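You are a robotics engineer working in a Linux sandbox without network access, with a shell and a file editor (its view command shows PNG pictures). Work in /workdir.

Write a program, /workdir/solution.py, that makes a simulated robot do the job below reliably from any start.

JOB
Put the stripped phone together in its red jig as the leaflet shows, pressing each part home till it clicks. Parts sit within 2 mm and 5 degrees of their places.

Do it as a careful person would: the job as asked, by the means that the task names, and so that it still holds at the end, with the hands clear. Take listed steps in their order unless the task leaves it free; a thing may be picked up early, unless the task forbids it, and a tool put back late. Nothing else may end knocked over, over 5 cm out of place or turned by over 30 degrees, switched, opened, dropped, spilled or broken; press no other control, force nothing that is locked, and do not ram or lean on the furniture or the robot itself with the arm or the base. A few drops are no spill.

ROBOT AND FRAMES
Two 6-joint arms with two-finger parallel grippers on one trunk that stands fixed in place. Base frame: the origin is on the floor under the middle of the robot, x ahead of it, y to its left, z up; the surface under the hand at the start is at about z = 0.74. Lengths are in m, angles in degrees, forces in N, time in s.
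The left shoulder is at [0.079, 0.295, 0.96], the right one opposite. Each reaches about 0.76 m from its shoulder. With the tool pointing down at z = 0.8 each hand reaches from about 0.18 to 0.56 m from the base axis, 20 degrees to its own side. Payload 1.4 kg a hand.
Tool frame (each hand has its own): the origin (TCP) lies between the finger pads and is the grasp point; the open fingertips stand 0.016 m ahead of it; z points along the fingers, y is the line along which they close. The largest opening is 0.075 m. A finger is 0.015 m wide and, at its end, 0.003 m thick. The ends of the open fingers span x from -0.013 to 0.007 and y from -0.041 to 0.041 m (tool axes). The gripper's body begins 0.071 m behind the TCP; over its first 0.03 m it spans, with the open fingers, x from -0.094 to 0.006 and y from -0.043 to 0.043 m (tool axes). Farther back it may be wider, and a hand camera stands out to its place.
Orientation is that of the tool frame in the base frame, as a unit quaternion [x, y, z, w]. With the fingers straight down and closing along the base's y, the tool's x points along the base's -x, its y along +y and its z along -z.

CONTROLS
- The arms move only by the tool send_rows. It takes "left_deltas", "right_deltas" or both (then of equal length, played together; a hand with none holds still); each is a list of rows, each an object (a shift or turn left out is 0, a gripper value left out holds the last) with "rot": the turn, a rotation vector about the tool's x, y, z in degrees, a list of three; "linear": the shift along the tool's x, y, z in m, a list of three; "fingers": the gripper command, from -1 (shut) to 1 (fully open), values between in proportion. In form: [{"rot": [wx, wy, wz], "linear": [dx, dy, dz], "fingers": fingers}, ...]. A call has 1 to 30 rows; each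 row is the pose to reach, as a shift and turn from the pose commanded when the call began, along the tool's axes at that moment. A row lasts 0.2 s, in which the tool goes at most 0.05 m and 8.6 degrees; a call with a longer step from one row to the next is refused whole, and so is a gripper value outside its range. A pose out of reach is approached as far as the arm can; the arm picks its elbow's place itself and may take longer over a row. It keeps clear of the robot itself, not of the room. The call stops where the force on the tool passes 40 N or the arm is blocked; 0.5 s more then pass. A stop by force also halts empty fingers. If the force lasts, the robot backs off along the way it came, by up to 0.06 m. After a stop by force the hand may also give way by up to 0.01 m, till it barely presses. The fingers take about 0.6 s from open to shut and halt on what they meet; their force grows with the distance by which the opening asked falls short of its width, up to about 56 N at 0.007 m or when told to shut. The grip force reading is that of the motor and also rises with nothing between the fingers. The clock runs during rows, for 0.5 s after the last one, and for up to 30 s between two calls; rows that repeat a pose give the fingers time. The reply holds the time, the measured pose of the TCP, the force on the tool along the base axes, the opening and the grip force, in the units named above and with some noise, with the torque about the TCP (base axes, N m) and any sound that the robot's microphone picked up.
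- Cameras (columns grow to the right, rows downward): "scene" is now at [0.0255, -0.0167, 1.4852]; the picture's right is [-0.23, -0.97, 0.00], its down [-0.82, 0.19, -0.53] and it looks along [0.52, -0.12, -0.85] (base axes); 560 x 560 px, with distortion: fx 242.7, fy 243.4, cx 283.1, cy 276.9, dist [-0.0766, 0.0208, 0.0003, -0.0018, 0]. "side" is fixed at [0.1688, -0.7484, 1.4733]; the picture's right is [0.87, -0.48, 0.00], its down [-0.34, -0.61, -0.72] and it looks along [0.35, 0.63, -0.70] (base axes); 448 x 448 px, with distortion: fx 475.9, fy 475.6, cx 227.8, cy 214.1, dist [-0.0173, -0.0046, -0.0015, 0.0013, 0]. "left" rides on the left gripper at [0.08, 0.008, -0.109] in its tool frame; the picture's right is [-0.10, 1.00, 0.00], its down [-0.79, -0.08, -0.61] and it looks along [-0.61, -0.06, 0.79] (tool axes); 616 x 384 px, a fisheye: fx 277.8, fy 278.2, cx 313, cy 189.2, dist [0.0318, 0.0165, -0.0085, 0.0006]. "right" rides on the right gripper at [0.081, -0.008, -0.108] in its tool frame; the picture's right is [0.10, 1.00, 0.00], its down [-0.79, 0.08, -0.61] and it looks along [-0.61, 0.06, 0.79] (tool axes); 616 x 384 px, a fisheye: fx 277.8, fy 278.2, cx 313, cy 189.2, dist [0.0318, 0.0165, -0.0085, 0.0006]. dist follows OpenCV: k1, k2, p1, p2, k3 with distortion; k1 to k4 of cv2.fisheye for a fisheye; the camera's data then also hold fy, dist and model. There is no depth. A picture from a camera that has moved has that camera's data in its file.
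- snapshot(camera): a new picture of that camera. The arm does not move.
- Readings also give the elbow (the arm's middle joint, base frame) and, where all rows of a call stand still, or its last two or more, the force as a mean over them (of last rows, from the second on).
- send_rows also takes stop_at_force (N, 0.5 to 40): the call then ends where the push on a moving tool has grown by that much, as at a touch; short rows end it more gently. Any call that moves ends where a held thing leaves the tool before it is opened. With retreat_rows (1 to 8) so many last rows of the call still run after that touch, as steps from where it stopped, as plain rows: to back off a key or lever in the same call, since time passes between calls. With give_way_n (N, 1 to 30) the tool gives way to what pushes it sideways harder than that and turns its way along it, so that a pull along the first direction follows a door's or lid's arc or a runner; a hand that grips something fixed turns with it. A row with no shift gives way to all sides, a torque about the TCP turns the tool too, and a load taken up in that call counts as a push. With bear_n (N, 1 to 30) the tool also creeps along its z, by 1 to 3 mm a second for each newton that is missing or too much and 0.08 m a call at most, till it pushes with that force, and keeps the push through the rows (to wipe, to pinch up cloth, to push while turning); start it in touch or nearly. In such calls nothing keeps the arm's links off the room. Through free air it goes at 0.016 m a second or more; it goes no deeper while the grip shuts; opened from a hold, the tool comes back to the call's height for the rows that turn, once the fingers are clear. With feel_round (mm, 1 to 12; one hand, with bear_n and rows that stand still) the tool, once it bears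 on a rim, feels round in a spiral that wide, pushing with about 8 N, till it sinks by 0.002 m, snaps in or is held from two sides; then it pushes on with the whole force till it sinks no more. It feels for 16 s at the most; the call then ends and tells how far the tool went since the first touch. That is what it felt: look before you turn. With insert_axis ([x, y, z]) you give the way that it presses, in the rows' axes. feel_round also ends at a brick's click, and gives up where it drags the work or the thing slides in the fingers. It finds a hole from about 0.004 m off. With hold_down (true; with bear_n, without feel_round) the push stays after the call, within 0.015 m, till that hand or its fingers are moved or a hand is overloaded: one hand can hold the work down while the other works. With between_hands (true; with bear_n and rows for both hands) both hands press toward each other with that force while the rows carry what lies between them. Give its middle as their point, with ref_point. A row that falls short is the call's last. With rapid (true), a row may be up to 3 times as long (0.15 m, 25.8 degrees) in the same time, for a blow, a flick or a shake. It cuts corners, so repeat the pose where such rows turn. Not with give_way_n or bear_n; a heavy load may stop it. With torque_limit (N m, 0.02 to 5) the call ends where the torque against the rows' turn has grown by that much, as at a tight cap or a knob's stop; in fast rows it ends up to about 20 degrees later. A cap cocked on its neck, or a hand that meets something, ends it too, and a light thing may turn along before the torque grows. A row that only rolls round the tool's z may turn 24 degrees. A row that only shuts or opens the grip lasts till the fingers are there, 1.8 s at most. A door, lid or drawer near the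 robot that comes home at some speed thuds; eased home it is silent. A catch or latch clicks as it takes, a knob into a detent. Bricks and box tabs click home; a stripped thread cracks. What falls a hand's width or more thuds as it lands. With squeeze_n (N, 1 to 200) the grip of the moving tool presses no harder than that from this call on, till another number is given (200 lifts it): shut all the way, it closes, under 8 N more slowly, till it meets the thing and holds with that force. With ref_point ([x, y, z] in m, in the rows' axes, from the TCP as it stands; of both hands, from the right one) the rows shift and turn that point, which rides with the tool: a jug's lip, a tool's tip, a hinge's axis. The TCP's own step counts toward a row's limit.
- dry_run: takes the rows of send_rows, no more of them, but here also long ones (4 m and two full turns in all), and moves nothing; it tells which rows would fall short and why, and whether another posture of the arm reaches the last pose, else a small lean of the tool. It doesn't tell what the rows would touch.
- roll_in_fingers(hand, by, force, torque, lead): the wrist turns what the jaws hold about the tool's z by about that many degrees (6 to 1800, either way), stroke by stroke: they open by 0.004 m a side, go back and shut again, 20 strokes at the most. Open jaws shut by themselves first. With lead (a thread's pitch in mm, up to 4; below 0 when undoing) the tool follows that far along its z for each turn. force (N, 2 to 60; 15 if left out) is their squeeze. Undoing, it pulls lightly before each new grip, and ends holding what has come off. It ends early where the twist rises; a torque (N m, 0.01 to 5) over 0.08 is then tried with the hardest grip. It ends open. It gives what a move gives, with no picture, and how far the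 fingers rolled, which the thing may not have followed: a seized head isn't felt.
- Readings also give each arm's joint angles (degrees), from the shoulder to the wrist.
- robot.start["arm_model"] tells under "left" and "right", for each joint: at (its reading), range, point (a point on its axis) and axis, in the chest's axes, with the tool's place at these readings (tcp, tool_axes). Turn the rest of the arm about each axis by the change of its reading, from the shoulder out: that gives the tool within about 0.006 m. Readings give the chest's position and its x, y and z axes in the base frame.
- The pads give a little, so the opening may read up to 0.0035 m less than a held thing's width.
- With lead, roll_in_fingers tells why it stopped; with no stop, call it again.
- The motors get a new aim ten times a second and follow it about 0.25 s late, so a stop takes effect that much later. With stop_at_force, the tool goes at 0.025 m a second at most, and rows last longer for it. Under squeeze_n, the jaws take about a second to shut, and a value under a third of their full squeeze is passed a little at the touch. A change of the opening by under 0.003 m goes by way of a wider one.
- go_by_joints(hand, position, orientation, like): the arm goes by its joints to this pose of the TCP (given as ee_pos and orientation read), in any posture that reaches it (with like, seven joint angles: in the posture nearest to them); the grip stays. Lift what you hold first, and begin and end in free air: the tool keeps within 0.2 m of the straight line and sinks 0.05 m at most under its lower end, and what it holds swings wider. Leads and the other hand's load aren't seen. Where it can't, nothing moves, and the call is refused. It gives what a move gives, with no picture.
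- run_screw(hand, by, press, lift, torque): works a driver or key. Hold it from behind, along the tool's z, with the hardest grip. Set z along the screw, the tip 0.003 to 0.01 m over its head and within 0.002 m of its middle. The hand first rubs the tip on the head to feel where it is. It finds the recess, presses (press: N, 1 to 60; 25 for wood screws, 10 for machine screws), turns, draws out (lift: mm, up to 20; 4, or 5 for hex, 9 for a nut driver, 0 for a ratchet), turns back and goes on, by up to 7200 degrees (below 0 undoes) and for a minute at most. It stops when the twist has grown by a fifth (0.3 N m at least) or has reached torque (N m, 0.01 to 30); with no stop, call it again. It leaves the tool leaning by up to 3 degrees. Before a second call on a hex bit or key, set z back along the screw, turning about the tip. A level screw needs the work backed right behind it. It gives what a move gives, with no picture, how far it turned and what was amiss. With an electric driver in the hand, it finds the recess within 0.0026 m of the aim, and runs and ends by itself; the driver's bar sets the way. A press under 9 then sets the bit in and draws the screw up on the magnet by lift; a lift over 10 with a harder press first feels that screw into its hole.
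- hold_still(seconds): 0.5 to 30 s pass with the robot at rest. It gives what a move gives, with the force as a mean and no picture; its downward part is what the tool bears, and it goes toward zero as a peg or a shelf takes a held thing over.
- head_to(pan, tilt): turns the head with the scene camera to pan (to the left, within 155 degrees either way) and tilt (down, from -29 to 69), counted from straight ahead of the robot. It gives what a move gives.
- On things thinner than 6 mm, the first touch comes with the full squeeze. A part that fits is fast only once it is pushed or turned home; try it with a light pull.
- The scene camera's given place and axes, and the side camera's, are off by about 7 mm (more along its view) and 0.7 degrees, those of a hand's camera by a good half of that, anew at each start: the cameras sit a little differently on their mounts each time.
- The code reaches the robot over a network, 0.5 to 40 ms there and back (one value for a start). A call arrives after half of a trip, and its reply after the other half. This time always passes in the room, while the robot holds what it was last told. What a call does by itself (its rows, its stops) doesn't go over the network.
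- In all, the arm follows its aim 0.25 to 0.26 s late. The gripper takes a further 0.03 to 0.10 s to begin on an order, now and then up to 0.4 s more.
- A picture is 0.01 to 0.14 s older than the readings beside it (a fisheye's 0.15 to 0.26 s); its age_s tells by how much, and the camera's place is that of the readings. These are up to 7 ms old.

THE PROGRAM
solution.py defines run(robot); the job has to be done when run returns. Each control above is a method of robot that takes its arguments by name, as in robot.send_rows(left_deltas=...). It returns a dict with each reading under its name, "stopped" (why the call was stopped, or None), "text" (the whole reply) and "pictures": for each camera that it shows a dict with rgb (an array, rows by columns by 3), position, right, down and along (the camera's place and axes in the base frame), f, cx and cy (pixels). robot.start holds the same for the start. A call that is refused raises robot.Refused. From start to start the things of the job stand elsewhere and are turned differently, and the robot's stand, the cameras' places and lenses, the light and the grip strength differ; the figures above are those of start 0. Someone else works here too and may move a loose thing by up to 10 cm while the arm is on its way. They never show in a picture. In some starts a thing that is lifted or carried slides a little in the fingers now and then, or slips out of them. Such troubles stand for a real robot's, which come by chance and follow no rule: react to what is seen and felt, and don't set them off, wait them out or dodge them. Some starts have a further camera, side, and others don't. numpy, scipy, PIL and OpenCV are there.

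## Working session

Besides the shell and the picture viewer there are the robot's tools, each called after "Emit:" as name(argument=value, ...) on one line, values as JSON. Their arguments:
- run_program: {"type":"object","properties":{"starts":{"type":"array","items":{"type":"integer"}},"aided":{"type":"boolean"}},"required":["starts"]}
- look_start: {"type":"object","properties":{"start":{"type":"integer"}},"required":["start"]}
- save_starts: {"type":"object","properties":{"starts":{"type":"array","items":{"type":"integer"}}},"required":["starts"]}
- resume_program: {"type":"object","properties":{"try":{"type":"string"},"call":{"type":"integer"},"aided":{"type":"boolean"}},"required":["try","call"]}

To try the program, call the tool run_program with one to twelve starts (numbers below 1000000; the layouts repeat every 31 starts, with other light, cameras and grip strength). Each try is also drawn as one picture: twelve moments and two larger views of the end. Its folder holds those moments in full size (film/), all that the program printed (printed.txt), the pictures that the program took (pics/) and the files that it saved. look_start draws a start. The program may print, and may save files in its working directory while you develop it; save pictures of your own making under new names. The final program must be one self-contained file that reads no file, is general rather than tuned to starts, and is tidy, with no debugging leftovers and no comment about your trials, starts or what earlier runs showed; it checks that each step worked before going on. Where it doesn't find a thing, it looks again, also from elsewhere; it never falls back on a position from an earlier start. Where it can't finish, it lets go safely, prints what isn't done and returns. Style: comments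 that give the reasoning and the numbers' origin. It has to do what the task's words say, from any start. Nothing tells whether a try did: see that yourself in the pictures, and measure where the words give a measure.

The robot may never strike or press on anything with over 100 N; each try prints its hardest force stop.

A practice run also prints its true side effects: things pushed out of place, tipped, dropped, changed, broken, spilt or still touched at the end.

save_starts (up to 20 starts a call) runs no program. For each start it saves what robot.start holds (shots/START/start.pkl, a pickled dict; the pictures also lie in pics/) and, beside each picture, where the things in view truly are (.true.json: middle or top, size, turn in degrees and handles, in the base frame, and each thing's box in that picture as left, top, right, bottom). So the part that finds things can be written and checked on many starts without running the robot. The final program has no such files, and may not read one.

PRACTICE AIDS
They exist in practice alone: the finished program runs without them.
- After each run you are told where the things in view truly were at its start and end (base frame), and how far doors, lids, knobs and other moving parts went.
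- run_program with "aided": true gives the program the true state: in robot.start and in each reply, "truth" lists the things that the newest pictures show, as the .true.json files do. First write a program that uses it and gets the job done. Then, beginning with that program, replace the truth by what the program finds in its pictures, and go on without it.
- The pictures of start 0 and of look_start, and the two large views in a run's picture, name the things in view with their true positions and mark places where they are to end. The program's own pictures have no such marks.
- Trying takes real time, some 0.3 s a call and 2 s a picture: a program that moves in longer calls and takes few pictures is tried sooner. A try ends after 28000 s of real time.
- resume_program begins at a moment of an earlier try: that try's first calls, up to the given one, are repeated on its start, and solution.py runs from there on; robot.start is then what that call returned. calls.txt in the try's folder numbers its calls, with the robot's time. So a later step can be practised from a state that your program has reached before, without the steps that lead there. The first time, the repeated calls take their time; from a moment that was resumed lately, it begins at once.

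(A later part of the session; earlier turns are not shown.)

```bash
cd /workdir; cat src/a_geo.py src/b_view.py
```

```text
import cv2
import numpy as np
from scipy.ndimage import gaussian_filter1d
from scipy.spatial.transform import Rotation
from scipy.special import ndtr

# ---------------------------------------------------------------- geometry

TABLE = 740.0                       # height of the bench, from the task sheet
DOWN = np.diag([-1.0, 1.0, -1.0])   # tool axes with the fingers straight down
DEG = np.pi / 180
norm = np.linalg.norm


def turn(axis, angle):
    """Rotation about base axis 0, 1 or 2."""
    c, s = np.cos(angle * DEG), np.sin(angle * DEG)
    i, j = (axis + 1) % 3, (axis + 2) % 3
    R = np.eye(3)
    R[i, i], R[i, j], R[j, i], R[j, j] = c, -s, s, c
    return R


def pose(R=None, p=(0, 0, 0)):
    T = np.eye(4)
    if R is not None:
        T[:3, :3] = R
    T[:3, 3] = p
    return T


def flat(x, y, z, yaw=0.0):
    """Pose of something that lies level."""
    return pose(turn(2, yaw), (x, y, z))


def inv(T):
    return pose(T[:3, :3].T, -T[:3, :3].T @ T[:3, 3])


def carry(T, points):
    return np.asarray(points, float) @ T[:3, :3].T + T[:3, 3]


def step(x):
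    """Pose from a shift and a rotation vector."""
    return pose(Rotation.from_rotvec(np.asarray(x[3:], float) * DEG).as_matrix(), x[:3])


def unstep(T):
    return np.r_[T[:3, 3], Rotation.from_matrix(T[:3, :3]).as_rotvec() / DEG]


def shifted(T, x=0.0, y=0.0, z=0.0):
    return pose(p=(x, y, z)) @ T


def yaw_of(T):
    return np.arctan2(T[1, 0], T[0, 0]) / DEG


def wrap(angle, period=360.0):
    return (angle + period / 2) % period - period / 2


def slopes(f, x, h=1e-3):
    """Jacobian of f at x by forward differences."""
    f0 = f(x)
    return np.stack([(f(x + h * e) - f0) / h for e in np.eye(len(x))], -1)


def outline(a, b, r=0.0, x=0.0, y=0.0):
    """Corners of an a by b rectangle round (x, y), rounded with radius r."""
    n = 5 if r else 1
    t = (np.arange(4)[:, None] + (np.arange(n) + 0.5) / n).ravel() * np.pi / 2
    d = np.c_[np.cos(t), np.sin(t)]
    return np.sign(d) * (a / 2 - r, b / 2 - r) + 1.008 * r * d + (x, y)


def at_height(xy, *heights):
    return np.vstack([np.c_[xy, np.full(len(xy), float(z))] for z in heights])


# ---------------------------------------------------------------- pictures

class View:
    """One picture and its lens."""
    ray_tables = {}

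    def __init__(self, picture):
        self.rgb = cv2.GaussianBlur(picture["rgb"].astype(np.float32), (0, 0), 0.5)
        self.focal = np.array([picture["f"], picture.get("fy", picture["f"])])
        self.centre = np.array([picture["cx"], picture["cy"]])
        self.dist = list(picture.get("dist", [0.0] * 5))
        self.fisheye = picture.get("model") == "fisheye"
        u, _, v = np.linalg.svd(np.c_[picture["right"], picture["down"], picture["along"]])
        self.told = pose(u @ v, 1000 * np.array(picture["position"]))
        self.grey = np.full(3, 140.0)
        self.free = np.ones(self.rgb.shape[:2], np.float32)
        if self.fisheye:
            # The lens goes dark beyond about 65 degrees from its axis.
            self.free[self.rays()[..., 2] < np.cos(63 * DEG)] = 0

    def project(self, P):
        k = self.dist
        if self.fisheye:
            r = np.hypot(P[..., 0], P[..., 1]) + 1e-9
            t = np.minimum(np.arctan2(r, P[..., 2]), 1.5)
            xy = P[..., :2] * (t * np.polyval(k[::-1] + [1], t * t) / r)[..., None]
        else:
            a, b = (P[..., i] / np.maximum(P[..., 2], 1.0) for i in (0, 1))
            r2 = np.minimum(a * a + b * b, 4.0)
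            s = 1 + r2 * (k[0] + r2 * (k[1] + r2 * k[4]))
            xy = np.stack([a * s + 2 * k[2] * a * b + k[3] * (r2 + 2 * a * a),
                           b * s + 2 * k[3] * a * b + k[2] * (r2 + 2 * b * b)], -1)
        return xy * self.focal + self.centre

    def rays(self):
        """Unit ray of each pixel of a fisheye."""
        key = (*self.focal, *self.centre, *self.dist)
        if key not in View.ray_tables:
            h, w = self.rgb.shape[:2]
            xy = (np.dstack(np.meshgrid(np.arange(w), np.arange(h))) - self.centre) / self.focal
            t = d = norm(xy, axis=-1) + 1e-9
            for _ in range(10):
                t = d / np.polyval(self.dist[::-1] + [1], t * t)
            View.ray_tables[key] = np.dstack([xy * (np.sin(t) / d)[..., None], np.cos(t)])
        return View.ray_tables[key]

    def sample(self, uv):
        """Colours at a two-dimensional array of pixels, and which of them are in sight."""
        u, v = uv[..., 0].astype(np.float32), uv[..., 1].astype(np.float32)
        return (cv2.remap(self.rgb, u, v, cv2.INTER_LINEAR),
                cv2.remap(self.free, u, v, cv2.INTER_LINEAR) > 0.99)

    def from_above(self, T, half, pitch):
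        """The plane z = 0 of frame T (in the camera's frame) as a map with rows along y."""
        n = 2 * int(half / pitch) + 1
        x, y = np.meshgrid(*[(np.arange(2 * n) - n + 0.5) * pitch / 2] * 2)
        colour, free = self.sample(self.project(carry(T, np.dstack([x, y, 0 * x]))))
        return (cv2.resize(colour, (n, n), interpolation=cv2.INTER_AREA),
                free.reshape(n, 2, n, 2).all((1, 3)))

    def hide(self, points, margin):
        """Leave out what a convex body (camera's frame) covers."""
        cover = np.zeros(self.free.shape, np.uint8)
        ring = np.round(16 * self.project(along_edges(silhouette(points), 8))).astype(np.int32)
        cv2.fillPoly(cover, [ring], 1, shift=4)
        cv2.polylines(cover, [ring], True, 1, 2 * margin, shift=4)
        self.free = self.free * (1 - cover)


def silhouette(points):
    """The corners, in order, on the outline of a convex body as seen from the origin."""
    mid = points.mean(0) / norm(points.mean(0))
    across = np.cross(mid, np.eye(3)[np.argmin(abs(mid))])
    plane = points @ np.c_[across, np.cross(mid, across)] / np.maximum(points @ mid, 1.0)[:, None]
    return points[cv2.convexHull(plane.astype(np.float32), returnPoints=False)[:, 0]]


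def along_edges(corners, n):
    t = np.arange(n)[None, :, None] / n
    return (corners[:, None] * (1 - t) + np.roll(corners, -1, 0)[:, None] * t).reshape(-1, 3)


def outside_by(rays, points):
    """Angle by which each ray misses a convex body; the nearest edge's normal and distance."""
    a = silhouette(points)
    edge = np.roll(a, -1, 0) - a
    n = np.cross(a, edge)
    size = norm(n, axis=1) + 1e-12
    n /= (size * -np.sign(np.sum(n @ a.mean(0))))[:, None]
    miss = rays @ n.T
    k = miss.argmax(-1)
    depth = size[k] / (norm(np.cross(rays, edge[k]), axis=-1) + 1e-9)
    return np.take_along_axis(miss, k[..., None], -1)[..., 0], n[k], depth


class Match:
    """Compares a picture with convex faces that are painted one over the other.

    Light, gloss and background are hardly known, so the picture is cut into small tiles, and
    within each tile every face may take nearly whatever colour suits best. What counts then is
    where the blurred borders between the faces lie.
    """
    TILE = 10

    def __init__(self, view, faces, T, blur):
        self.faces, self.blur = faces, blur / view.focal[0]
        rings = [along_edges(silhouette(carry(T, f)), 8 + int(np.ptp(f) / 2)) for f in faces]
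        uv = view.project(np.vstack(rings))
        h, w = view.free.shape
        uv = uv[(uv > 0).all(1) & (uv < (w - 1, h - 1)).all(1)].astype(int)
        uv = uv[view.free[uv[:, 1], uv[:, 0]] > 0]
        corner = np.unique(uv // self.TILE, axis=0) * self.TILE
        # The tiles overlap, so that a border near a tile's rim still has both its sides.
        v, u = np.mgrid[-2:self.TILE + 2, -2:self.TILE + 2].reshape(2, -1)
        u, v = np.clip(corner[:, :1] + u, 0, w - 1), np.clip(corner[:, 1:] + v, 0, h - 1)
        self.rays, self.colour = view.rays()[v, u], view.rgb[v, u].astype(float)
        near = np.min([abs(outside_by(self.rays, carry(T, f))[0]) for f in faces], 0)
        self.use = view.free[v, u] * (near < (2 * blur + 1.5) / view.focal[0])

    def compare(self, T, usual, trust):
        """Residuals, their slopes for a step of T, and each face's area and colour in each tile.

        The background comes first, then the faces. Their usual colours count like so many
        pixels as trust says.
        """
        cover, slope = np.zeros(self.use.shape), np.zeros(self.use.shape + (6,))
        covers, changes = [cover], []
        for face in self.faces[::-1]:
            miss, n, depth = outside_by(self.rays, carry(T, face))
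            own = ndtr(-miss / self.blur)
            rate = np.exp(-0.5 * (miss / self.blur) ** 2) / (2.507 * self.blur * depth)
            lever = (self.rays * depth[..., None] - T[:3, 3]) @ T[:3, :3]
            n = n @ T[:3, :3]
            moved = rate[..., None] * np.concatenate([n, np.cross(lever, n) * DEG], -1)
            slope = np.where((own > cover)[..., None], moved, slope)
            cover = np.maximum(own, cover)
            covers.append(cover)
            changes.append(slope)
        use = self.use[..., None]
        share = np.diff(np.stack(covers + [np.ones_like(cover)], -1), axis=-1)[..., ::-1] * use
        across = share.transpose(0, 2, 1)
        solve = np.linalg.solve(across @ share + np.diag(trust), across)
        rest = self.colour * use - share @ usual
        colours = usual + solve @ rest
        J = np.einsum("tpkd,tkc->tpcd", np.stack(changes[::-1], 2), np.diff(colours, axis=1),
                      optimize=True).reshape(self.use.shape + (18,)) * use
        J = (J - share @ (solve @ J)).reshape(self.use.shape + (3, 6))
        return self.colour * use - share @ colours, J, share.sum(1), colours


def fit_faces(view, faces, paints, T0, spread, blurs=(2.0, 1.3, 0.9)):
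    """Pose of the faces in the camera's frame, near T0 within the given spreads, and its spreads.

    Paints are in per cent of the bench's grey; None stands for a face of unknown colour.
    """
    prior = np.diag(1 / np.square(spread))
    paints = [None] + list(paints)
    trust = np.array([0.02 if paint is None else 1.5 for paint in paints])
    usual = told = np.array([paint or (70, 70, 70) for paint in paints]) * view.grey / 100
    T, H = T0, prior
    for blur in blurs:
        match = Match(view, faces, T, blur)
        for _ in range(5 if match.use.any() else 0):
            r, J, area, colours = match.compare(T, usual, trust)
            usual = (np.einsum("tk,tkc->kc", area, colours) + 10 * told) / (area.sum(0) + 10)[:, None]
            # A tile weighs by how well it fits; its errors go together over some 24 numbers.
            noise = np.sqrt(24 * (np.square(r).sum((1, 2)) / (3 * match.use.sum(1) + 1) + 6))
            J = (J / noise[:, None, None, None]).reshape(-1, 6)
            H = J.T @ J + prior
            x = np.linalg.solve(H, J.T @ (r / noise[:, None, None]).ravel() - prior @ unstep(inv(T0) @ T))
            T = T @ step(x)
            if norm(x[:3]) < 0.03 * blur and norm(x[3:]) < 0.1 * blur:
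                break
    return T, np.sqrt(np.diag(np.linalg.inv(H)))


def tones(colour):
    """Lightness and tint of colours that are given as shares of the bench's grey."""
    mean = colour.mean(-1, keepdims=True)
    return np.log(mean[..., 0] + 0.25), (colour - mean) / (mean + 0.3)


def search(view, thing, T, half, turns=180.0):
    """Where the thing's top view fits best, up to half mm and turns degrees from pose T.

    Gives the pose (camera's frame) and a score from 0 to 1 for colours and edges together.
    """
    pitch = max(0.5, thing.radius / 40, half / 150)
    n = int(thing.radius / pitch) + 2
    colour, free = view.from_above(T @ pose(p=(0, 0, thing.top)), half + (n + 1) * pitch, pitch)
    colour = (colour / view.grey).astype(np.float32)
    light, tint = tones(colour)
    soft = cv2.GaussianBlur(np.log(colour + 0.25), (0, 0), 0.8)
    gx, gy = (cv2.Sobel(soft, -1, *d) / 8 for d in ((1, 0), (0, 1)))
    free = cv2.erode(free.astype(np.float32), np.ones((3, 3)))
    # Edge directions with their angle doubled, so that it doesn't matter which side is lighter.
    edge = (np.square(gx + 1j * gy).sum(-1) * free / ((gx * gx + gy * gy).sum(-1) + 0.002))
    alike = {}
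    for k, piece in enumerate(thing.pieces):
        if piece.paint:
            own_light, own_tint = tones(np.array(piece.paint) / 100)
            alike[k + 1] = free * np.exp(-0.5 * ((light - own_light) / 0.42) ** 2 - 0.5 * (
                norm(tint - own_tint, axis=-1) / (0.045 + 0.3 * norm(own_tint))) ** 2)

    def correlate(image, kernel):
        return cv2.matchTemplate(image.astype(np.float32), kernel.astype(np.float32), cv2.TM_CCORR)
    turns, best = min(turns, thing.symmetry / 2), (T, 0.0)
    count = int(np.ceil(turns * DEG * thing.radius / pitch / 1.5))
    for yaw in np.linspace(-turns, turns, 2 * count + 1):
        label, lines = np.zeros((2 * n + 1, 2 * n + 1), np.uint8), np.zeros((2 * n + 1, 2 * n + 1), complex)
        for k, piece in enumerate(thing.pieces):
            ring = piece.outline @ turn(2, yaw)[:2, :2].T / pitch + n
            cv2.fillPoly(label, [np.round(16 * ring).astype(np.int32)], k + 1, shift=4)
            for a, b in zip(ring, np.roll(ring, -1, 0)):
                u, v = np.round(np.linspace(a, b, int(norm(b - a)) + 2)).astype(int).T
                lines[v, u] = -(complex(*(b - a)) / (norm(b - a) + 1e-9)) ** 2
        hues = weights = 0
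        for k, similar in alike.items():
            mask = (label == k) / np.sqrt(np.sum(label == k) + 1)
            hues, weights = hues + correlate(similar, mask), weights + mask
        # What is hidden doesn't count, unless it is most of the thing.
        hues = hues / np.maximum(correlate(free, weights), 0.4 * weights.sum())
        edges = correlate(edge.real, lines.real) + correlate(edge.imag, lines.imag)
        edges = edges / np.maximum(correlate(free, abs(lines)), 0.4 * abs(lines).sum())
        score = np.sqrt(np.maximum(hues, 0) * np.maximum(edges, 0))
        v, u = np.unravel_index(score.argmax(), score.shape)
        if score[v, u] > best[1]:
            x, y = (np.array([u, v]) - len(score) // 2) * pitch
            best = T @ flat(x, y, 0, yaw), float(score[v, u])
    return best
```

```bash
cd /workdir; cat src/c_fingers.py src/d_things.py src/e_plate.py
```

```text
# ---------------------------------------------------------------- the gripper in its camera

# Sections of a finger in the tool's frame, measured from its outline in the hand camera:
# (z, x of the camera's side, x of the far side, thickness).
TIP = [(16.0, 6.2, -4.3, 2.7), (-4.0, 6.7, -24.0, 6.0)]
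SHANK = [(-4.0, 6.7, -24.0, 6.0), (-40.0, 7.0, -61.0, 20.0), (-58.0, 7.0, -75.0, 23.0)]
TIP_END = np.array([1.0, 0.0, 16.0])


def fingers(sections, opening):
    return [np.array([(x, side * (opening / 2 + 0.28 + t), z)
                      for z, near, far, thick in sections for x in (near, far) for t in (0, thick)])
            for side in (-1, 1)]


def hide_gripper(view, tool, opening):
    for body, margin in ((TIP, 2), (SHANK, 3)):
        for finger in fingers(body, opening):
            view.hide(carry(tool, finger), margin)
    for width, z in ((opening + 50, -57), (110, -69)):
        view.hide(carry(tool, at_height(outline(101, width, x=-43), z, -90)), 3)


def find_fingertips(view, tool, opening):
    """The tool's frame in the camera's, from the dark open fingertips; None if they don't show."""
    light = np.log(view.rgb.sum(-1) + 30)
    tips = fingers(TIP, opening)
    corners = np.array([(6.2, side * (opening / 2 + 1.5), 16.0) for side in (-1, 1)])
    seen = []
    for tip, corner in zip(tips, corners):
        # The mount's error moves a tip by up to 25 pixels.
        u, v = np.round(view.project(carry(tool, corner))).astype(int)
        shape = 1.0 * (outside_by(view.rays()[v - 8:v + 19, u - 16:u + 17], carry(tool, tip))[0] > 0)
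        score = cv2.matchTemplate(light[v - 38:v + 49, u - 46:u + 47], shape.astype(np.float32),
                                  cv2.TM_CCOEFF_NORMED)
        _, best, _, (du, dv) = cv2.minMaxLoc(score)
        if best < 0.7:
            return None
        seen += [u + du - 30, v + dv - 30]

    def where(x):
        return view.project(carry(tool, corners + x)).ravel()
    shift = np.linalg.lstsq(slopes(where, np.zeros(3)), seen - where(np.zeros(3)), rcond=None)[0]
    tool = tool @ pose(p=shift)
    whole = view.free.copy()
    for finger in fingers([(z + 3, near, far, thick + 12) for z, near, far, thick in SHANK], opening - 12):
        view.hide(carry(tool, finger), 1)
    tool, spread = fit_faces(view, tips, [None, None], tool, [5, 5, 5, 0.3, 0.1, 0.3])
    view.free = whole
    return tool if spread[:3].max() < 0.5 else None


# ---------------------------------------------------------------- the things

class Piece:
    """A rounded block of a thing, from height low to high; a mere marking if these are equal."""

    def __init__(self, paint, size, low, high, at=(0, 0), r=0.0):
        self.paint, self.size, self.low, self.high = paint, size, low, high
        self.outline = outline(*size, r, *at)


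def disc(paint, across, low, high, at=(0, 0)):
    return Piece(paint, (across, across), low, high, at, across / 2)


class Thing:
    """Pieces from the bottom up, round an origin under the middle of the first."""

    def __init__(self, name, pieces, symmetry=360):
        self.name, self.pieces, self.symmetry = name, pieces, symmetry
        self.size, self.top = np.array(pieces[0].size, float), pieces[0].high
        self.height = max(piece.high for piece in pieces)
        self.radius = norm(pieces[0].outline, axis=1).max()
        self.faces, self.paints = [], []
        for piece in pieces:
            if piece.low < piece.high:
                self.faces.append(at_height(piece.outline, piece.low, piece.high))
                self.paints.append(None)
            self.faces.append(at_height(piece.outline, piece.high))
            self.paints.append(piece.paint)


class Part(Thing):
    def __init__(self, name, slot, seat, across, pieces, symmetry=360):
        super().__init__(name, pieces, symmetry)
        self.slot, self.seat, self.across = flat(*slot, 13), flat(*seat), across


class Plate(Thing):
    def __init__(self, name, pieces, foot, tint, edge, fall, lighter):
        super().__init__(name, pieces)
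        self.foot, self.fall, self.lighter = foot, fall, lighter
        self.tint, self.edge = np.array(tint, float), np.array(edge, float)


SILVER, BLACK, DARK = (122, 121, 123), (32, 31, 32), (46, 45, 46)
MACRO = Part("macro camera", (62, -62), (-39.5, -17.7, 10), "y", [
    Piece((120, 106, 62), (8.6, 8.6), 0, 3.4), disc((42, 40, 46), 6.2, 3.4, 4.6)], 90)
CAMERA = Part("main camera", (0, -62), (-55.2, -17.8, 10), "y", [
    Piece(SILVER, (11.5, 11.5), 0, 3.4), disc((40, 40, 46), 9.4, 3.4, 4.6)], 90)
BOARD = Part("main board", (-62, -8), (-44.2, 7.9, 10), "x", [
    Piece((55, 83, 58), (35.8, 33.8), 0, 1.6), Piece((54, 52, 51), (18.6, 20.7), 2.4, 2.4, (-5.7, 3.8)),
    Piece(SILVER, (8.5, 11.6), 2.3, 2.3, (11.5, 9)), Piece(DARK, (4, 9.2), 2.3, 2.3, (14.4, -11.1))])
SHIELD = Part("copper shield", (62, 56), (-49.9, 11.7, 11.8), "xy", [
    Piece((118, 75, 45), (18, 20), 0, 2.2)], 180)
SPEAKER = Part("loudspeaker", (-62, 56), (53.3, 16.6, 10), "x", [
    Piece(DARK, (17.6, 16.8), 0, 4), Piece(SILVER, (13, 10), 4, 4), Piece(DARK, (9.6, 6.6), 4, 4)], 180)
CHARGER = Part("charging board", (62, -8), (53.2, -3.5, 10), "x", [
    Piece((46, 64, 100), (18, 18.8), 0, 1.6), Piece(DARK, (3.8, 8.9), 2.5, 2.5, (-5.3, 0.4)),
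    Piece(SILVER, (6, 7.8), 1.6, 2.9, (5.6, 0))])
MOTOR = Part("vibration motor", (-62, -62), (53.3, -20.3, 10), "x", [
    disc((128, 120, 122), 9.9, 0, 2.7), disc((130, 45, 40), 7.3, 2.7, 2.7)], 0)
BATTERY = Part("battery", (-52, -92), (8.9, 0, 10), "y", [
    Piece((136, 130, 128), (65.4, 47.2), 0, 4.3, r=1.4), Piece((132, 99, 43), (5.1, 46), 4.3, 4.3, (-29.6, 0))])
FLEX = Part("flex strip", (54, -92), (9, -3.2, 12.6), "y", [
    Piece((120, 72, 42), (82.8, 8.1), 1.7, 1.7), Piece((120, 105, 95), (4, 9), 1.7, 1.7, (-39.2, 0)),
    Piece((120, 105, 95), (4, 9), 1.7, 1.7, (39.2, 0))], 180)
COVER = Part("board cover", (0, 54), (-44.2, 0, 10), "xy", [
    Piece(BLACK, (37, 54.8), 0, 6, r=2.6), Piece(SILVER, (4.6, 4.6), 6, 6, (-10.9, 20.9)),
    Piece((40, 39, 40), (16.1, 12), 6, 6, (3.1, 7.9)), disc(None, 9.3, 6, 6, (-11.1, -17.9)),
    disc(None, 7, 6, 6, (4.8, -17.7))])
FRAME = Part("inner frame", (0, -4), (0, 0, 10), "y", [
    Piece((107, 109, 113), (135.8, 61.9), 0, 6, r=7.4), Piece(None, (109.4, 57.2), 6, 6, (-10.9, 0), 4),
    Piece((135, 133, 130), (4.7, 4.7), 6, 6, (54.9, -20))])
PANEL = Part("back panel", (0, 92), (0, 0, 16.5), "y", [
    Piece((83, 81, 84), (136, 62), 0, 1.0, r=7.4), disc(None, 8.7, 1, 1, (-56.1, -17.8)),
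    disc(None, 6.7, 1, 1, (-40.2, -17.9))])
BEZEL = Part("lens bezel", (0, -8), (-48.2, -17.8, 17.5), "xy", [
    Piece((108, 108, 113), (30, 14.9), 0, 1.2, r=6.1), disc((20, 20, 23), 7.5, 1.5, 1.5, (-8, 0)),
    disc((20, 20, 23), 7.5, 1.5, 1.5, (8, 0))], 180)
ORDER = [MACRO, CAMERA, BOARD, SHIELD, SPEAKER, CHARGER, MOTOR, BATTERY, FLEX, COVER, FRAME, PANEL, BEZEL]
LARGE_PARTS = [BATTERY, FLEX, FRAME, PANEL]


def rest(name, size, parts):
    pieces = [Piece((114, 126, 133), size, 0, 3)]
    pieces += [Piece(p.pieces[0].paint, p.size, 3, 3, p.slot[:2, 3]) for p in parts
               if p.radius > 10 and p is not FRAME]
    return Plate(name, pieces, 3, (-1, 0, 1), (-0.5, 0, 1), 0.147, 1.4)


SMALL = rest("small rest", (184, 190), [p for p in ORDER if p not in LARGE_PARTS])
LARGE = rest("large rest", (204, 262), LARGE_PARTS)
JIG = Plate("jig", [Piece((110, 48, 37), (180, 105.4), 0, 8), Piece((100, 101, 103), (136, 62), 8, 8, r=7.4),
                    Piece((42, 42, 44), (65.2, 47.4), 8, 8, (8.9, 0))], 0, (1, -1, 0), (1, -1, 0), 0.8, 0.66)


# ---------------------------------------------------------------- plates as landmarks

def find_edges(view, plate, T, reach):
    """Where the plate's rim crosses short lines across it: model points, pixels, their normals."""
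    eye = inv(T)[:3, 3]
    points, outward = [], []
    for axis in (0, 1):
        for side in (-1, 1):
            run = np.arange(5, plate.size[1 - axis] - 4, 3.0) - plate.size[1 - axis] / 2
            P = np.zeros((len(run), 3))
            P[:, axis], P[:, 1 - axis] = side * plate.size[axis] / 2, run
            # On the sides that face the camera the colour ends at the plate's foot.
            P[:, 2] = plate.foot if side * eye[axis] > plate.size[axis] / 2 else plate.top
            points.append(P)
            outward.append(np.tile(side * np.eye(3)[axis], (len(run), 1)))
    P, out = np.vstack(points), np.vstack(outward)
    uv = view.project(carry(T, P))
    along = view.project(carry(T, P + np.cross(out, (0, 0, 0.1)))) - uv
    along /= norm(along, axis=1, keepdims=True) + 1e-9
    n = along[:, ::-1] * (1, -1)
    n *= np.sign(np.sum(n * (view.project(carry(T, P + 0.1 * out)) - uv), 1))[:, None]
    s = np.arange(-reach - 3, reach + 7.1, 0.5)
    line = uv[:, None] + s[:, None] * n[:, None]
    taken = [view.sample(line + k * along[:, None]) for k in (-1, 0, 1)]
    colour, free = np.mean([t[0] for t in taken], 0), np.all([t[1] for t in taken], 0)
    # From 3 pixels inside to 7 outside, past the plate's side, the tint must fall to plain grey.
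    light = colour.mean(-1) + 10
    tint = colour @ plate.tint / light
    inner, here, outer = np.s_[:, :-20], np.s_[:, 6:-14], np.s_[:, 20:]
    likely = (free[inner] & free[here] & free[outer]
              & (abs((tint[inner] - tint[outer]) / plate.fall - 1) < 0.55)
              & (abs(np.log(light[inner] / light[outer] / plate.lighter)) < 0.7))
    steep = -gaussian_filter1d(colour @ plate.edge, 1.8, axis=1, order=1)[here]
    peak = np.pad((steep[:, 1:-1] >= steep[:, :-2]) & (steep[:, 1:-1] >= steep[:, 2:]), ((0, 0), (1, 1)))
    worth = steep * peak * likely / (plate.fall * light[inner])
    k, i = np.clip(worth.argmax(1), 1, steep.shape[1] - 2), np.arange(len(P))
    a, b, c = steep[i, k - 1], steep[i, k], steep[i, k + 1]
    place = s[k + 6] + 0.25 * (a - c) / np.minimum(a - 2 * b + c, -1e-9)
    good = worth[i, k] > 0.04
    return P[good], (uv + place[:, None] * n)[good], n[good], np.sum(free[:, 2 * reach] & free[:, 2 * reach + 20])


def fit_plate(view, plate, T0, prior, start=None):
    """Refines the plate's pose T0 in the camera's frame; prior is the covariance of a step from it.

    Gives the pose and its covariance, or None if the rim isn't where it should be.
    """
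    weight = np.linalg.inv(prior)
    x = np.zeros(6) if start is None else unstep(inv(T0) @ start)
    for reach in (16, 10, 6, 3, 2):
        P, uv, n, in_sight = find_edges(view, plate, T0 @ step(x), reach)
        if len(P) < 20:
            return None

        def miss(x):
            return np.sum((view.project(carry(T0 @ step(x), P)) - uv) * n, 1)
        J = slopes(miss, x)
        for scale in (0.5, 0.3, 0.2, 0.15, 0.15):
            r = miss(x)
            # Neighbouring points share their errors, so each counts as uncertain by 0.6 pixels.
            w = 1 / (1 + (r / (scale * reach)) ** 2) / max(0.6, 0.3 * reach) ** 2
            H = J.T @ (w[:, None] * J) + weight
            x = x - np.linalg.solve(H, J.T @ (w * r) + weight @ x)
    close = np.sum(abs(miss(x)) < 0.8)
    if close < max(20, 0.5 * in_sight):
        return None
    return T0 @ step(x), np.linalg.inv(H), close, in_sight, np.median(abs(miss(x)))


def bench_grey(view, plate, T):
    """The colour of the bench round a plate, or None if too little of it shows."""
    ring = np.vstack([along_edges(at_height(outline(*(plate.size + gap)), 0), 40) for gap in (30, 60)])
    colour, free = view.sample(view.project(carry(T, ring))[None])
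    return np.median(colour[free], 0) if free.sum() > 40 else None
```

```bash
cd /workdir; cat src/f_arm.py src/g_hand.py dev/wrap.py dev/L.py
```

```text
# ---------------------------------------------------------------- the arm's build

# From robot.start["arm_model"]. Joints: swing, shoulder, elbow, wrist pitch, wrist side, roll.
FOOT = {"left": np.array([60.0, 300.0, 960.0]), "right": np.array([60.0, -300.0, 960.0])}
SHOULDER_OUT, UPPER, FORE, WRIST, ELBOW_BEND = 20.0, 264.0, 252.24, 74.0, 13.76
WRIST_TO_TCP = np.array([44.0, 0.0, 166.3])


def forward(hand, q):
    swing = turn(2, q[0])
    slants = np.array([q[1], q[1] + q[2] - ELBOW_BEND, q[1] + q[2] + q[3]]) * DEG
    links = np.array([UPPER, FORE, WRIST])
    wrist = FOOT[hand] + swing @ (SHOULDER_OUT + links @ np.sin(slants), 0, links @ np.cos(slants))
    R = swing @ turn(1, q[1] + q[2] + q[3]) @ turn(0, q[4]) @ turn(2, q[5])
    return pose(R, wrist + R @ WRIST_TO_TCP)


def inverse(hand, T):
    """Joint angles for a pose of the tool; where it is too far, the elbow comes out under 13.76."""
    wrist = T[:3, 3] - T[:3, :3] @ WRIST_TO_TCP - FOOT[hand]
    swing = np.arctan2(wrist[1], wrist[0]) / DEG
    R = turn(2, -swing) @ T[:3, :3]
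    side = np.arcsin(-R[1, 2]) / DEG
    pitch = np.arctan2(R[0, 2], R[2, 2]) / DEG % 360
    roll = yaw_of((turn(1, pitch) @ turn(0, side)).T @ R)
    out = np.hypot(*wrist[:2]) - SHOULDER_OUT - WRIST * np.sin(pitch * DEG)
    up = wrist[2] - WRIST * np.cos(pitch * DEG)
    c = (out ** 2 + up ** 2 - UPPER ** 2 - FORE ** 2) / (2 * UPPER * FORE)
    bend = np.arccos(np.clip(c, -1, 1))
    shoulder = (np.arctan2(out, up) - np.arctan2(FORE * np.sin(bend), UPPER + FORE * np.cos(bend))) / DEG
    elbow = bend / DEG + ELBOW_BEND - 100 * max(c - 1, 0)
    return np.array([swing, shoulder, elbow, pitch - shoulder - elbow, side, roll])


def lever_arms(hand, q):
    """How far the hand lies out from the shoulder, elbow and wrist, each as a share of its most."""
    fore = FORE * np.sin((q[1] + q[2] - ELBOW_BEND) * DEG)
    hand_out = 130 * np.sin((q[1] + q[2] + q[3]) * DEG)
    return np.array([(UPPER * np.sin(q[1] * DEG) + fore + hand_out) / 500,
                     (fore + hand_out) / 300, hand_out / 130])


class Reckoning:
    """Kalman filter for where the hands truly are, given their readings, and where the plates lie.

    For each arm it holds the zero errors of the joints, their sag under the hand's weight, an
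    error of the tool's frame, and a part that is forgotten as the arm moves on (play in the gears
    and all that isn't modelled).
    """
    PLAY = np.array([0.15, 0.12, 0.12, 0.2, 0.25, 0.3])

    def __init__(self):
        arm = np.r_[[2.0] * 6, [1.0] * 3, [1.0] * 3, [0.5] * 3, self.PLAY]
        self.x = np.zeros(2 * len(arm))
        self.P = np.diag(np.tile(arm, 2) ** 2)
        self.slot = {"left": np.arange(len(arm)), "right": len(arm) + np.arange(len(arm))}
        self.last = {}

    def put(self, name, T, spread):
        """Starts a plate anew at pose T, uncertain by so many mm and degrees."""
        if name not in self.slot:
            self.slot[name] = len(self.x) + np.arange(3)
            self.x, self.P = np.pad(self.x, (0, 3)), np.pad(self.P, (0, 3))
        i = self.slot[name]
        self.x[i] = T[0, 3], T[1, 3], yaw_of(T)
        self.P[i, :] = self.P[:, i] = 0
        self.P[i, i] = np.square([spread[0], spread[0], spread[1]])

    def place(self, name, x=None):
        px, py, yaw = (self.x if x is None else x)[self.slot[name]]
        return flat(px, py, TABLE, yaw)

    def kept(self, hand, q):
        return np.exp(-norm(q - self.last.get(hand, q)) / 40)

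    def tool(self, hand, q, x=None):
        e = (self.x if x is None else x)[self.slot[hand]]
        sag = np.r_[0, e[6:9] * lever_arms(hand, q), 0, 0]
        return forward(hand, q + e[:6] + sag + self.kept(hand, q) * e[15:]) @ step(e[9:15])

    def joints(self, hand, T):
        """The readings with which the tool truly is at T."""
        q = aim = inverse(hand, T)
        for _ in range(5):
            q = q + aim - inverse(hand, self.tool(hand, q))
        return q

    def move_on(self, hand, q):
        i, kept = self.slot[hand][15:], self.kept(hand, q)
        self.x[i] *= kept
        self.P[i, :] *= kept
        self.P[:, i] *= kept
        self.P[i, i] += (1.1 - kept ** 2) * self.PLAY ** 2
        self.last[hand] = q

    def expect(self, hand, name):
        """The plate's pose in the tool's frame, and the slopes of a step from it."""
        def seen(x):
            return inv(self.tool(hand, self.last[hand], x)) @ self.place(name, x)
        T = seen(self.x)
        return T, slopes(lambda x: unstep(inv(T) @ seen(x)), self.x)

    def learn(self, hand, name, seen, covariance):
        """Takes in a fit that had this filter's expectation as its prior."""
        _, H = self.expect(hand, name)
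        prior = H @ self.P @ H.T
        gain = self.P @ H.T @ np.linalg.inv(prior)
        for _ in range(4):
            now = inv(self.tool(hand, self.last[hand])) @ self.place(name)
            self.x = self.x + gain @ unstep(inv(now) @ seen)
        self.P = self.P - gain @ (prior - covariance) @ gain.T
        self.P = (self.P + self.P.T) / 2


# ---------------------------------------------------------------- moving a hand

class Setback(Exception):
    """A step didn't work; it may be tried again."""


def upright(heading, lean=0.0, cant=0.0):
    """Tool axes: fingers down, camera behind the heading, leaning forward and canted sideways."""
    return turn(2, heading) @ turn(0, cant) @ turn(1, -lean) @ DOWN


class Hand:
    # Friction holds each joint until its aim is this far off (degrees, measured by slow steps).
    STICK = np.array([0.3, 1.3, 1.2, 0.9, 0.7, 0.7])
    # Every arrival ends with the joints turning this way, as they do when the hand sinks.
    # Friction and play are then the same each time, and the error can be taken out.
    WAY = np.array([1.0, 1.0, 1.0, -1.0, 1.0, 1.0])
    RUN_UP = np.array([0.6, 0.4, 0.6, 0.8, 1.0, 1.2])

    def __init__(self, robot, name, reckoning):
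        self.robot, self.name, self.reckoning = robot, name, reckoning
        self.take(robot.start)
        self.aim = self.read
        self.lag = self.WAY * self.STICK * 0.8
        self.mount = inv(self.read) @ View(robot.start["pictures"][name]).told
        self.in_camera = inv(self.mount)

    def take(self, reply):
        self.reply = reply
        self.read = pose(Rotation.from_quat(reply[self.name + "_orientation"]).as_matrix(),
                         1000 * np.array(reply[self.name + "_ee_pos"]))
        self.q = inverse(self.name, self.read)
        self.opening = 1000 * reply[self.name + "_grip_width"]
        self.force = np.array(reply[self.name + "_force"])

    def tool(self):
        return self.reckoning.tool(self.name, self.q)

    def reset(self, T):
        """Goes to a pose by the joints, after which the commanded pose is known exactly."""
        self.take(self.robot.go_by_joints(
            hand=self.name, position=list(T[:3, 3] / 1000),
            orientation=list(Rotation.from_matrix(T[:3, :3]).as_quat())))
        self.aim = T

    def send(self, aims, opening=None, **how):
        """Plays one row for each commanded pose."""
        for first in range(0, len(aims), 30):
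            rows = []
            for aim in aims[first:first + 30]:
                x = unstep(inv(self.aim) @ aim)
                rows.append({"linear": list(x[:3] / 1000), "rot": list(x[3:])})
                if opening is not None:
                    rows[-1]["fingers"] = float(np.clip(opening / 37.5 - 1, -1, 1))
            self.take(self.robot.send_rows(**{self.name + "_deltas": rows}, **how))
            self.aim = aim
            if self.reply["stopped"] or "out of reach" in self.reply["text"]:
                self.aim = self.read
                raise Setback(f"the {self.name} arm stopped: {self.reply['stopped'] or 'out of reach'}")

    def path(self, *stages):
        """Commanded poses through (joint angles, least number of rows), evenly in the joints."""
        q, aims = inverse(self.name, self.aim), []
        for to, rows in stages:
            far = unstep(inv(forward(self.name, q)) @ forward(self.name, to))
            rows = int(max(rows, np.ceil(norm(far[:3]) / 30), np.ceil(norm(to - q) / 7)))
            aims += [forward(self.name, q + (to - q) * (k + 1) / rows) for k in range(rows)]
            q = to
        return aims

    def grip(self, opening, rows=3):
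        self.send([self.aim] * rows, opening)

    def arrive(self, T, rise=12.0, opening=None):
        """Comes down on the true pose T from above, always in the same way."""
        q = self.reckoning.joints(self.name, T)
        high = self.reckoning.joints(self.name, shifted(T, z=rise))
        back = 2 * self.WAY * self.STICK
        stages = [(high + self.lag - back - self.WAY * self.RUN_UP, 1)] * 2
        stages += [(high + self.lag, 2), (q + self.lag, 3), (q + self.lag, 1)]
        lift = T[2, 3] + rise - self.tool()[2, 3]
        if lift > 3:
            up = self.reckoning.joints(self.name, shifted(self.tool(), z=lift))
            stages.insert(0, (up + self.lag - back * (0, 1, 0, 1, 0, 0), 2))
        self.send(self.path(*stages), opening)
        return q - self.q

    def settle(self, T, within=0.4, tries=4, **how):
        """Arrives in free air until the readings are as wanted, learning the joints' lag."""
        for _ in range(tries):
            self.lag = self.lag + np.clip(self.arrive(T, **how), -2.5, 2.5)
            if norm(carry(self.tool(), TIP_END) - carry(T, TIP_END)) < within:
                break

    def look(self):
        """A picture without the gripper in it."""
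        view = View(self.robot.snapshot(camera=self.name)["pictures"][self.name])
        hide_gripper(view, self.in_camera, self.opening)
        self.reckoning.move_on(self.name, self.q)
        return view

    def sight(self, view, plate):
        """Fits a plate in the picture and learns from it; says whether that worked."""
        T, H = self.reckoning.expect(self.name, plate.name)
        T, prior = self.in_camera @ T, H @ self.reckoning.P @ H.T
        fit = fit_plate(view, plate, T, prior)
        if fit is None:
            tries = [fit_plate(view, plate, T, prior, T @ flat(x, y, 0))
                     for x in (-16, 0, 16) for y in (-16, 0, 16) if x or y]
            fit = max(filter(None, tries), key=lambda f: f[2], default=None)
        if fit is not None:
            self.reckoning.learn(self.name, plate.name, inv(self.in_camera) @ fit[0], fit[1])
        return fit is not None

    def camera(self):
        return self.tool() @ inv(self.in_camera)


import pickle, time
LOG=[]
class Proxy:
    def __init__(s,r):
        s._r=r; s.start=r.start; s.Refused=r.Refused; s.tag='start'; s.last=r.start; s.truth={}; s.n=0; s.t0=time.time(); s.real={}
        LOG.append(('start',dict(r.start),None)); s._truth(r.start)
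    def _truth(s,r):
        for t in r.get('truth') or []: s.truth[t['name']]=t
    def __getattr__(s,name):
        f=getattr(s._r,name)
        def g(**kw):
            t=time.time(); r=f(**kw); s.n+=1; s._truth(r)
            a=s.real.setdefault(name,[0,0.]); a[0]+=1; a[1]+=time.time()-t
            ex=[l for l in r['text'].split('\n') if not l.startswith(('left_','right_','chest','head','clock','left joints allow','right joints allow'))]
            if name!='snapshot':
                s.last=r
                if ex: print('   [%d %s]'%(s.n,name),ex)
            LOG.append((s.tag,{**s.last,**r},(name,kw)))
            return r
        return g
def run(robot):
    p=Proxy(robot); np.set_printoptions(precision=2,suppress=True,linewidth=200)
    try: main(p)
    finally:
        print('real time',round(time.time()-p.t0),{k:(v[0],round(v[1])) for k,v in p.real.items()},'clock',p.last['clock'])
        pickle.dump(LOG,open('log.pkl','wb'))
def true_pose(robot,name,z=None):
    t=robot.truth[name]; return flat(t['centre'][0]*1e3,t['centre'][1]*1e3,t['foot_top_z'][0]*1e3 if z is None else z,t['yaw'])
import glob,pickle,sys,time
from PIL import Image
exec(''.join(open(f).read() for f in sorted(glob.glob('/workdir/src/*.py'))))
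np.set_printoptions(precision=2,suppress=True,linewidth=200)
def pics(L,h=None,tag=None):
    out=[]
    for i,(t,r,*c) in enumerate(L):
        if 'taken' in r and (tag is None or t==tag):
            for k,p in r['pictures'].items():
                if h in (None,k): out.append((i,k,p,r))
    return out
def load(run): return pickle.load(open(glob.glob(f'/workdir/runs/{run}*/log.pkl')[0],'rb'))
def draw(view,faces,T,box,sc=4,gamma=0.7,im=None,col=(0,255,0)):
    x0,y0,x1,y1=box
    if im is None:
        im=(255*(view.rgb[y0:y1,x0:x1].clip(0,255)/255.)**gamma).astype(np.uint8)
        im=cv2.resize(im,None,fx=sc,fy=sc,interpolation=cv2.INTER_CUBIC)
    for f in faces:
        uv=(view.project(along_edges(silhouette(carry(T,f)),8))-(x0,y0)+.5)*sc-.5
        cv2.polylines(im,[np.round(uv*16).astype(np.int32)],True,col,1,cv2.LINE_AA,4)
    return im
def sheet(ims,cols,out='/tmp/a.png'):
    h=max(i.shape[0] for i in ims);w=max(i.shape[1] for i in ims)
    W=np.zeros((h*((len(ims)+cols-1)//cols),w*cols,3),np.uint8)
    for k,i in enumerate(ims): W[k//cols*h:k//cols*h+i.shape[0],k%cols*w:k%cols*w+i.shape[1]]=i
    Image.fromarray(W).save(out)
```

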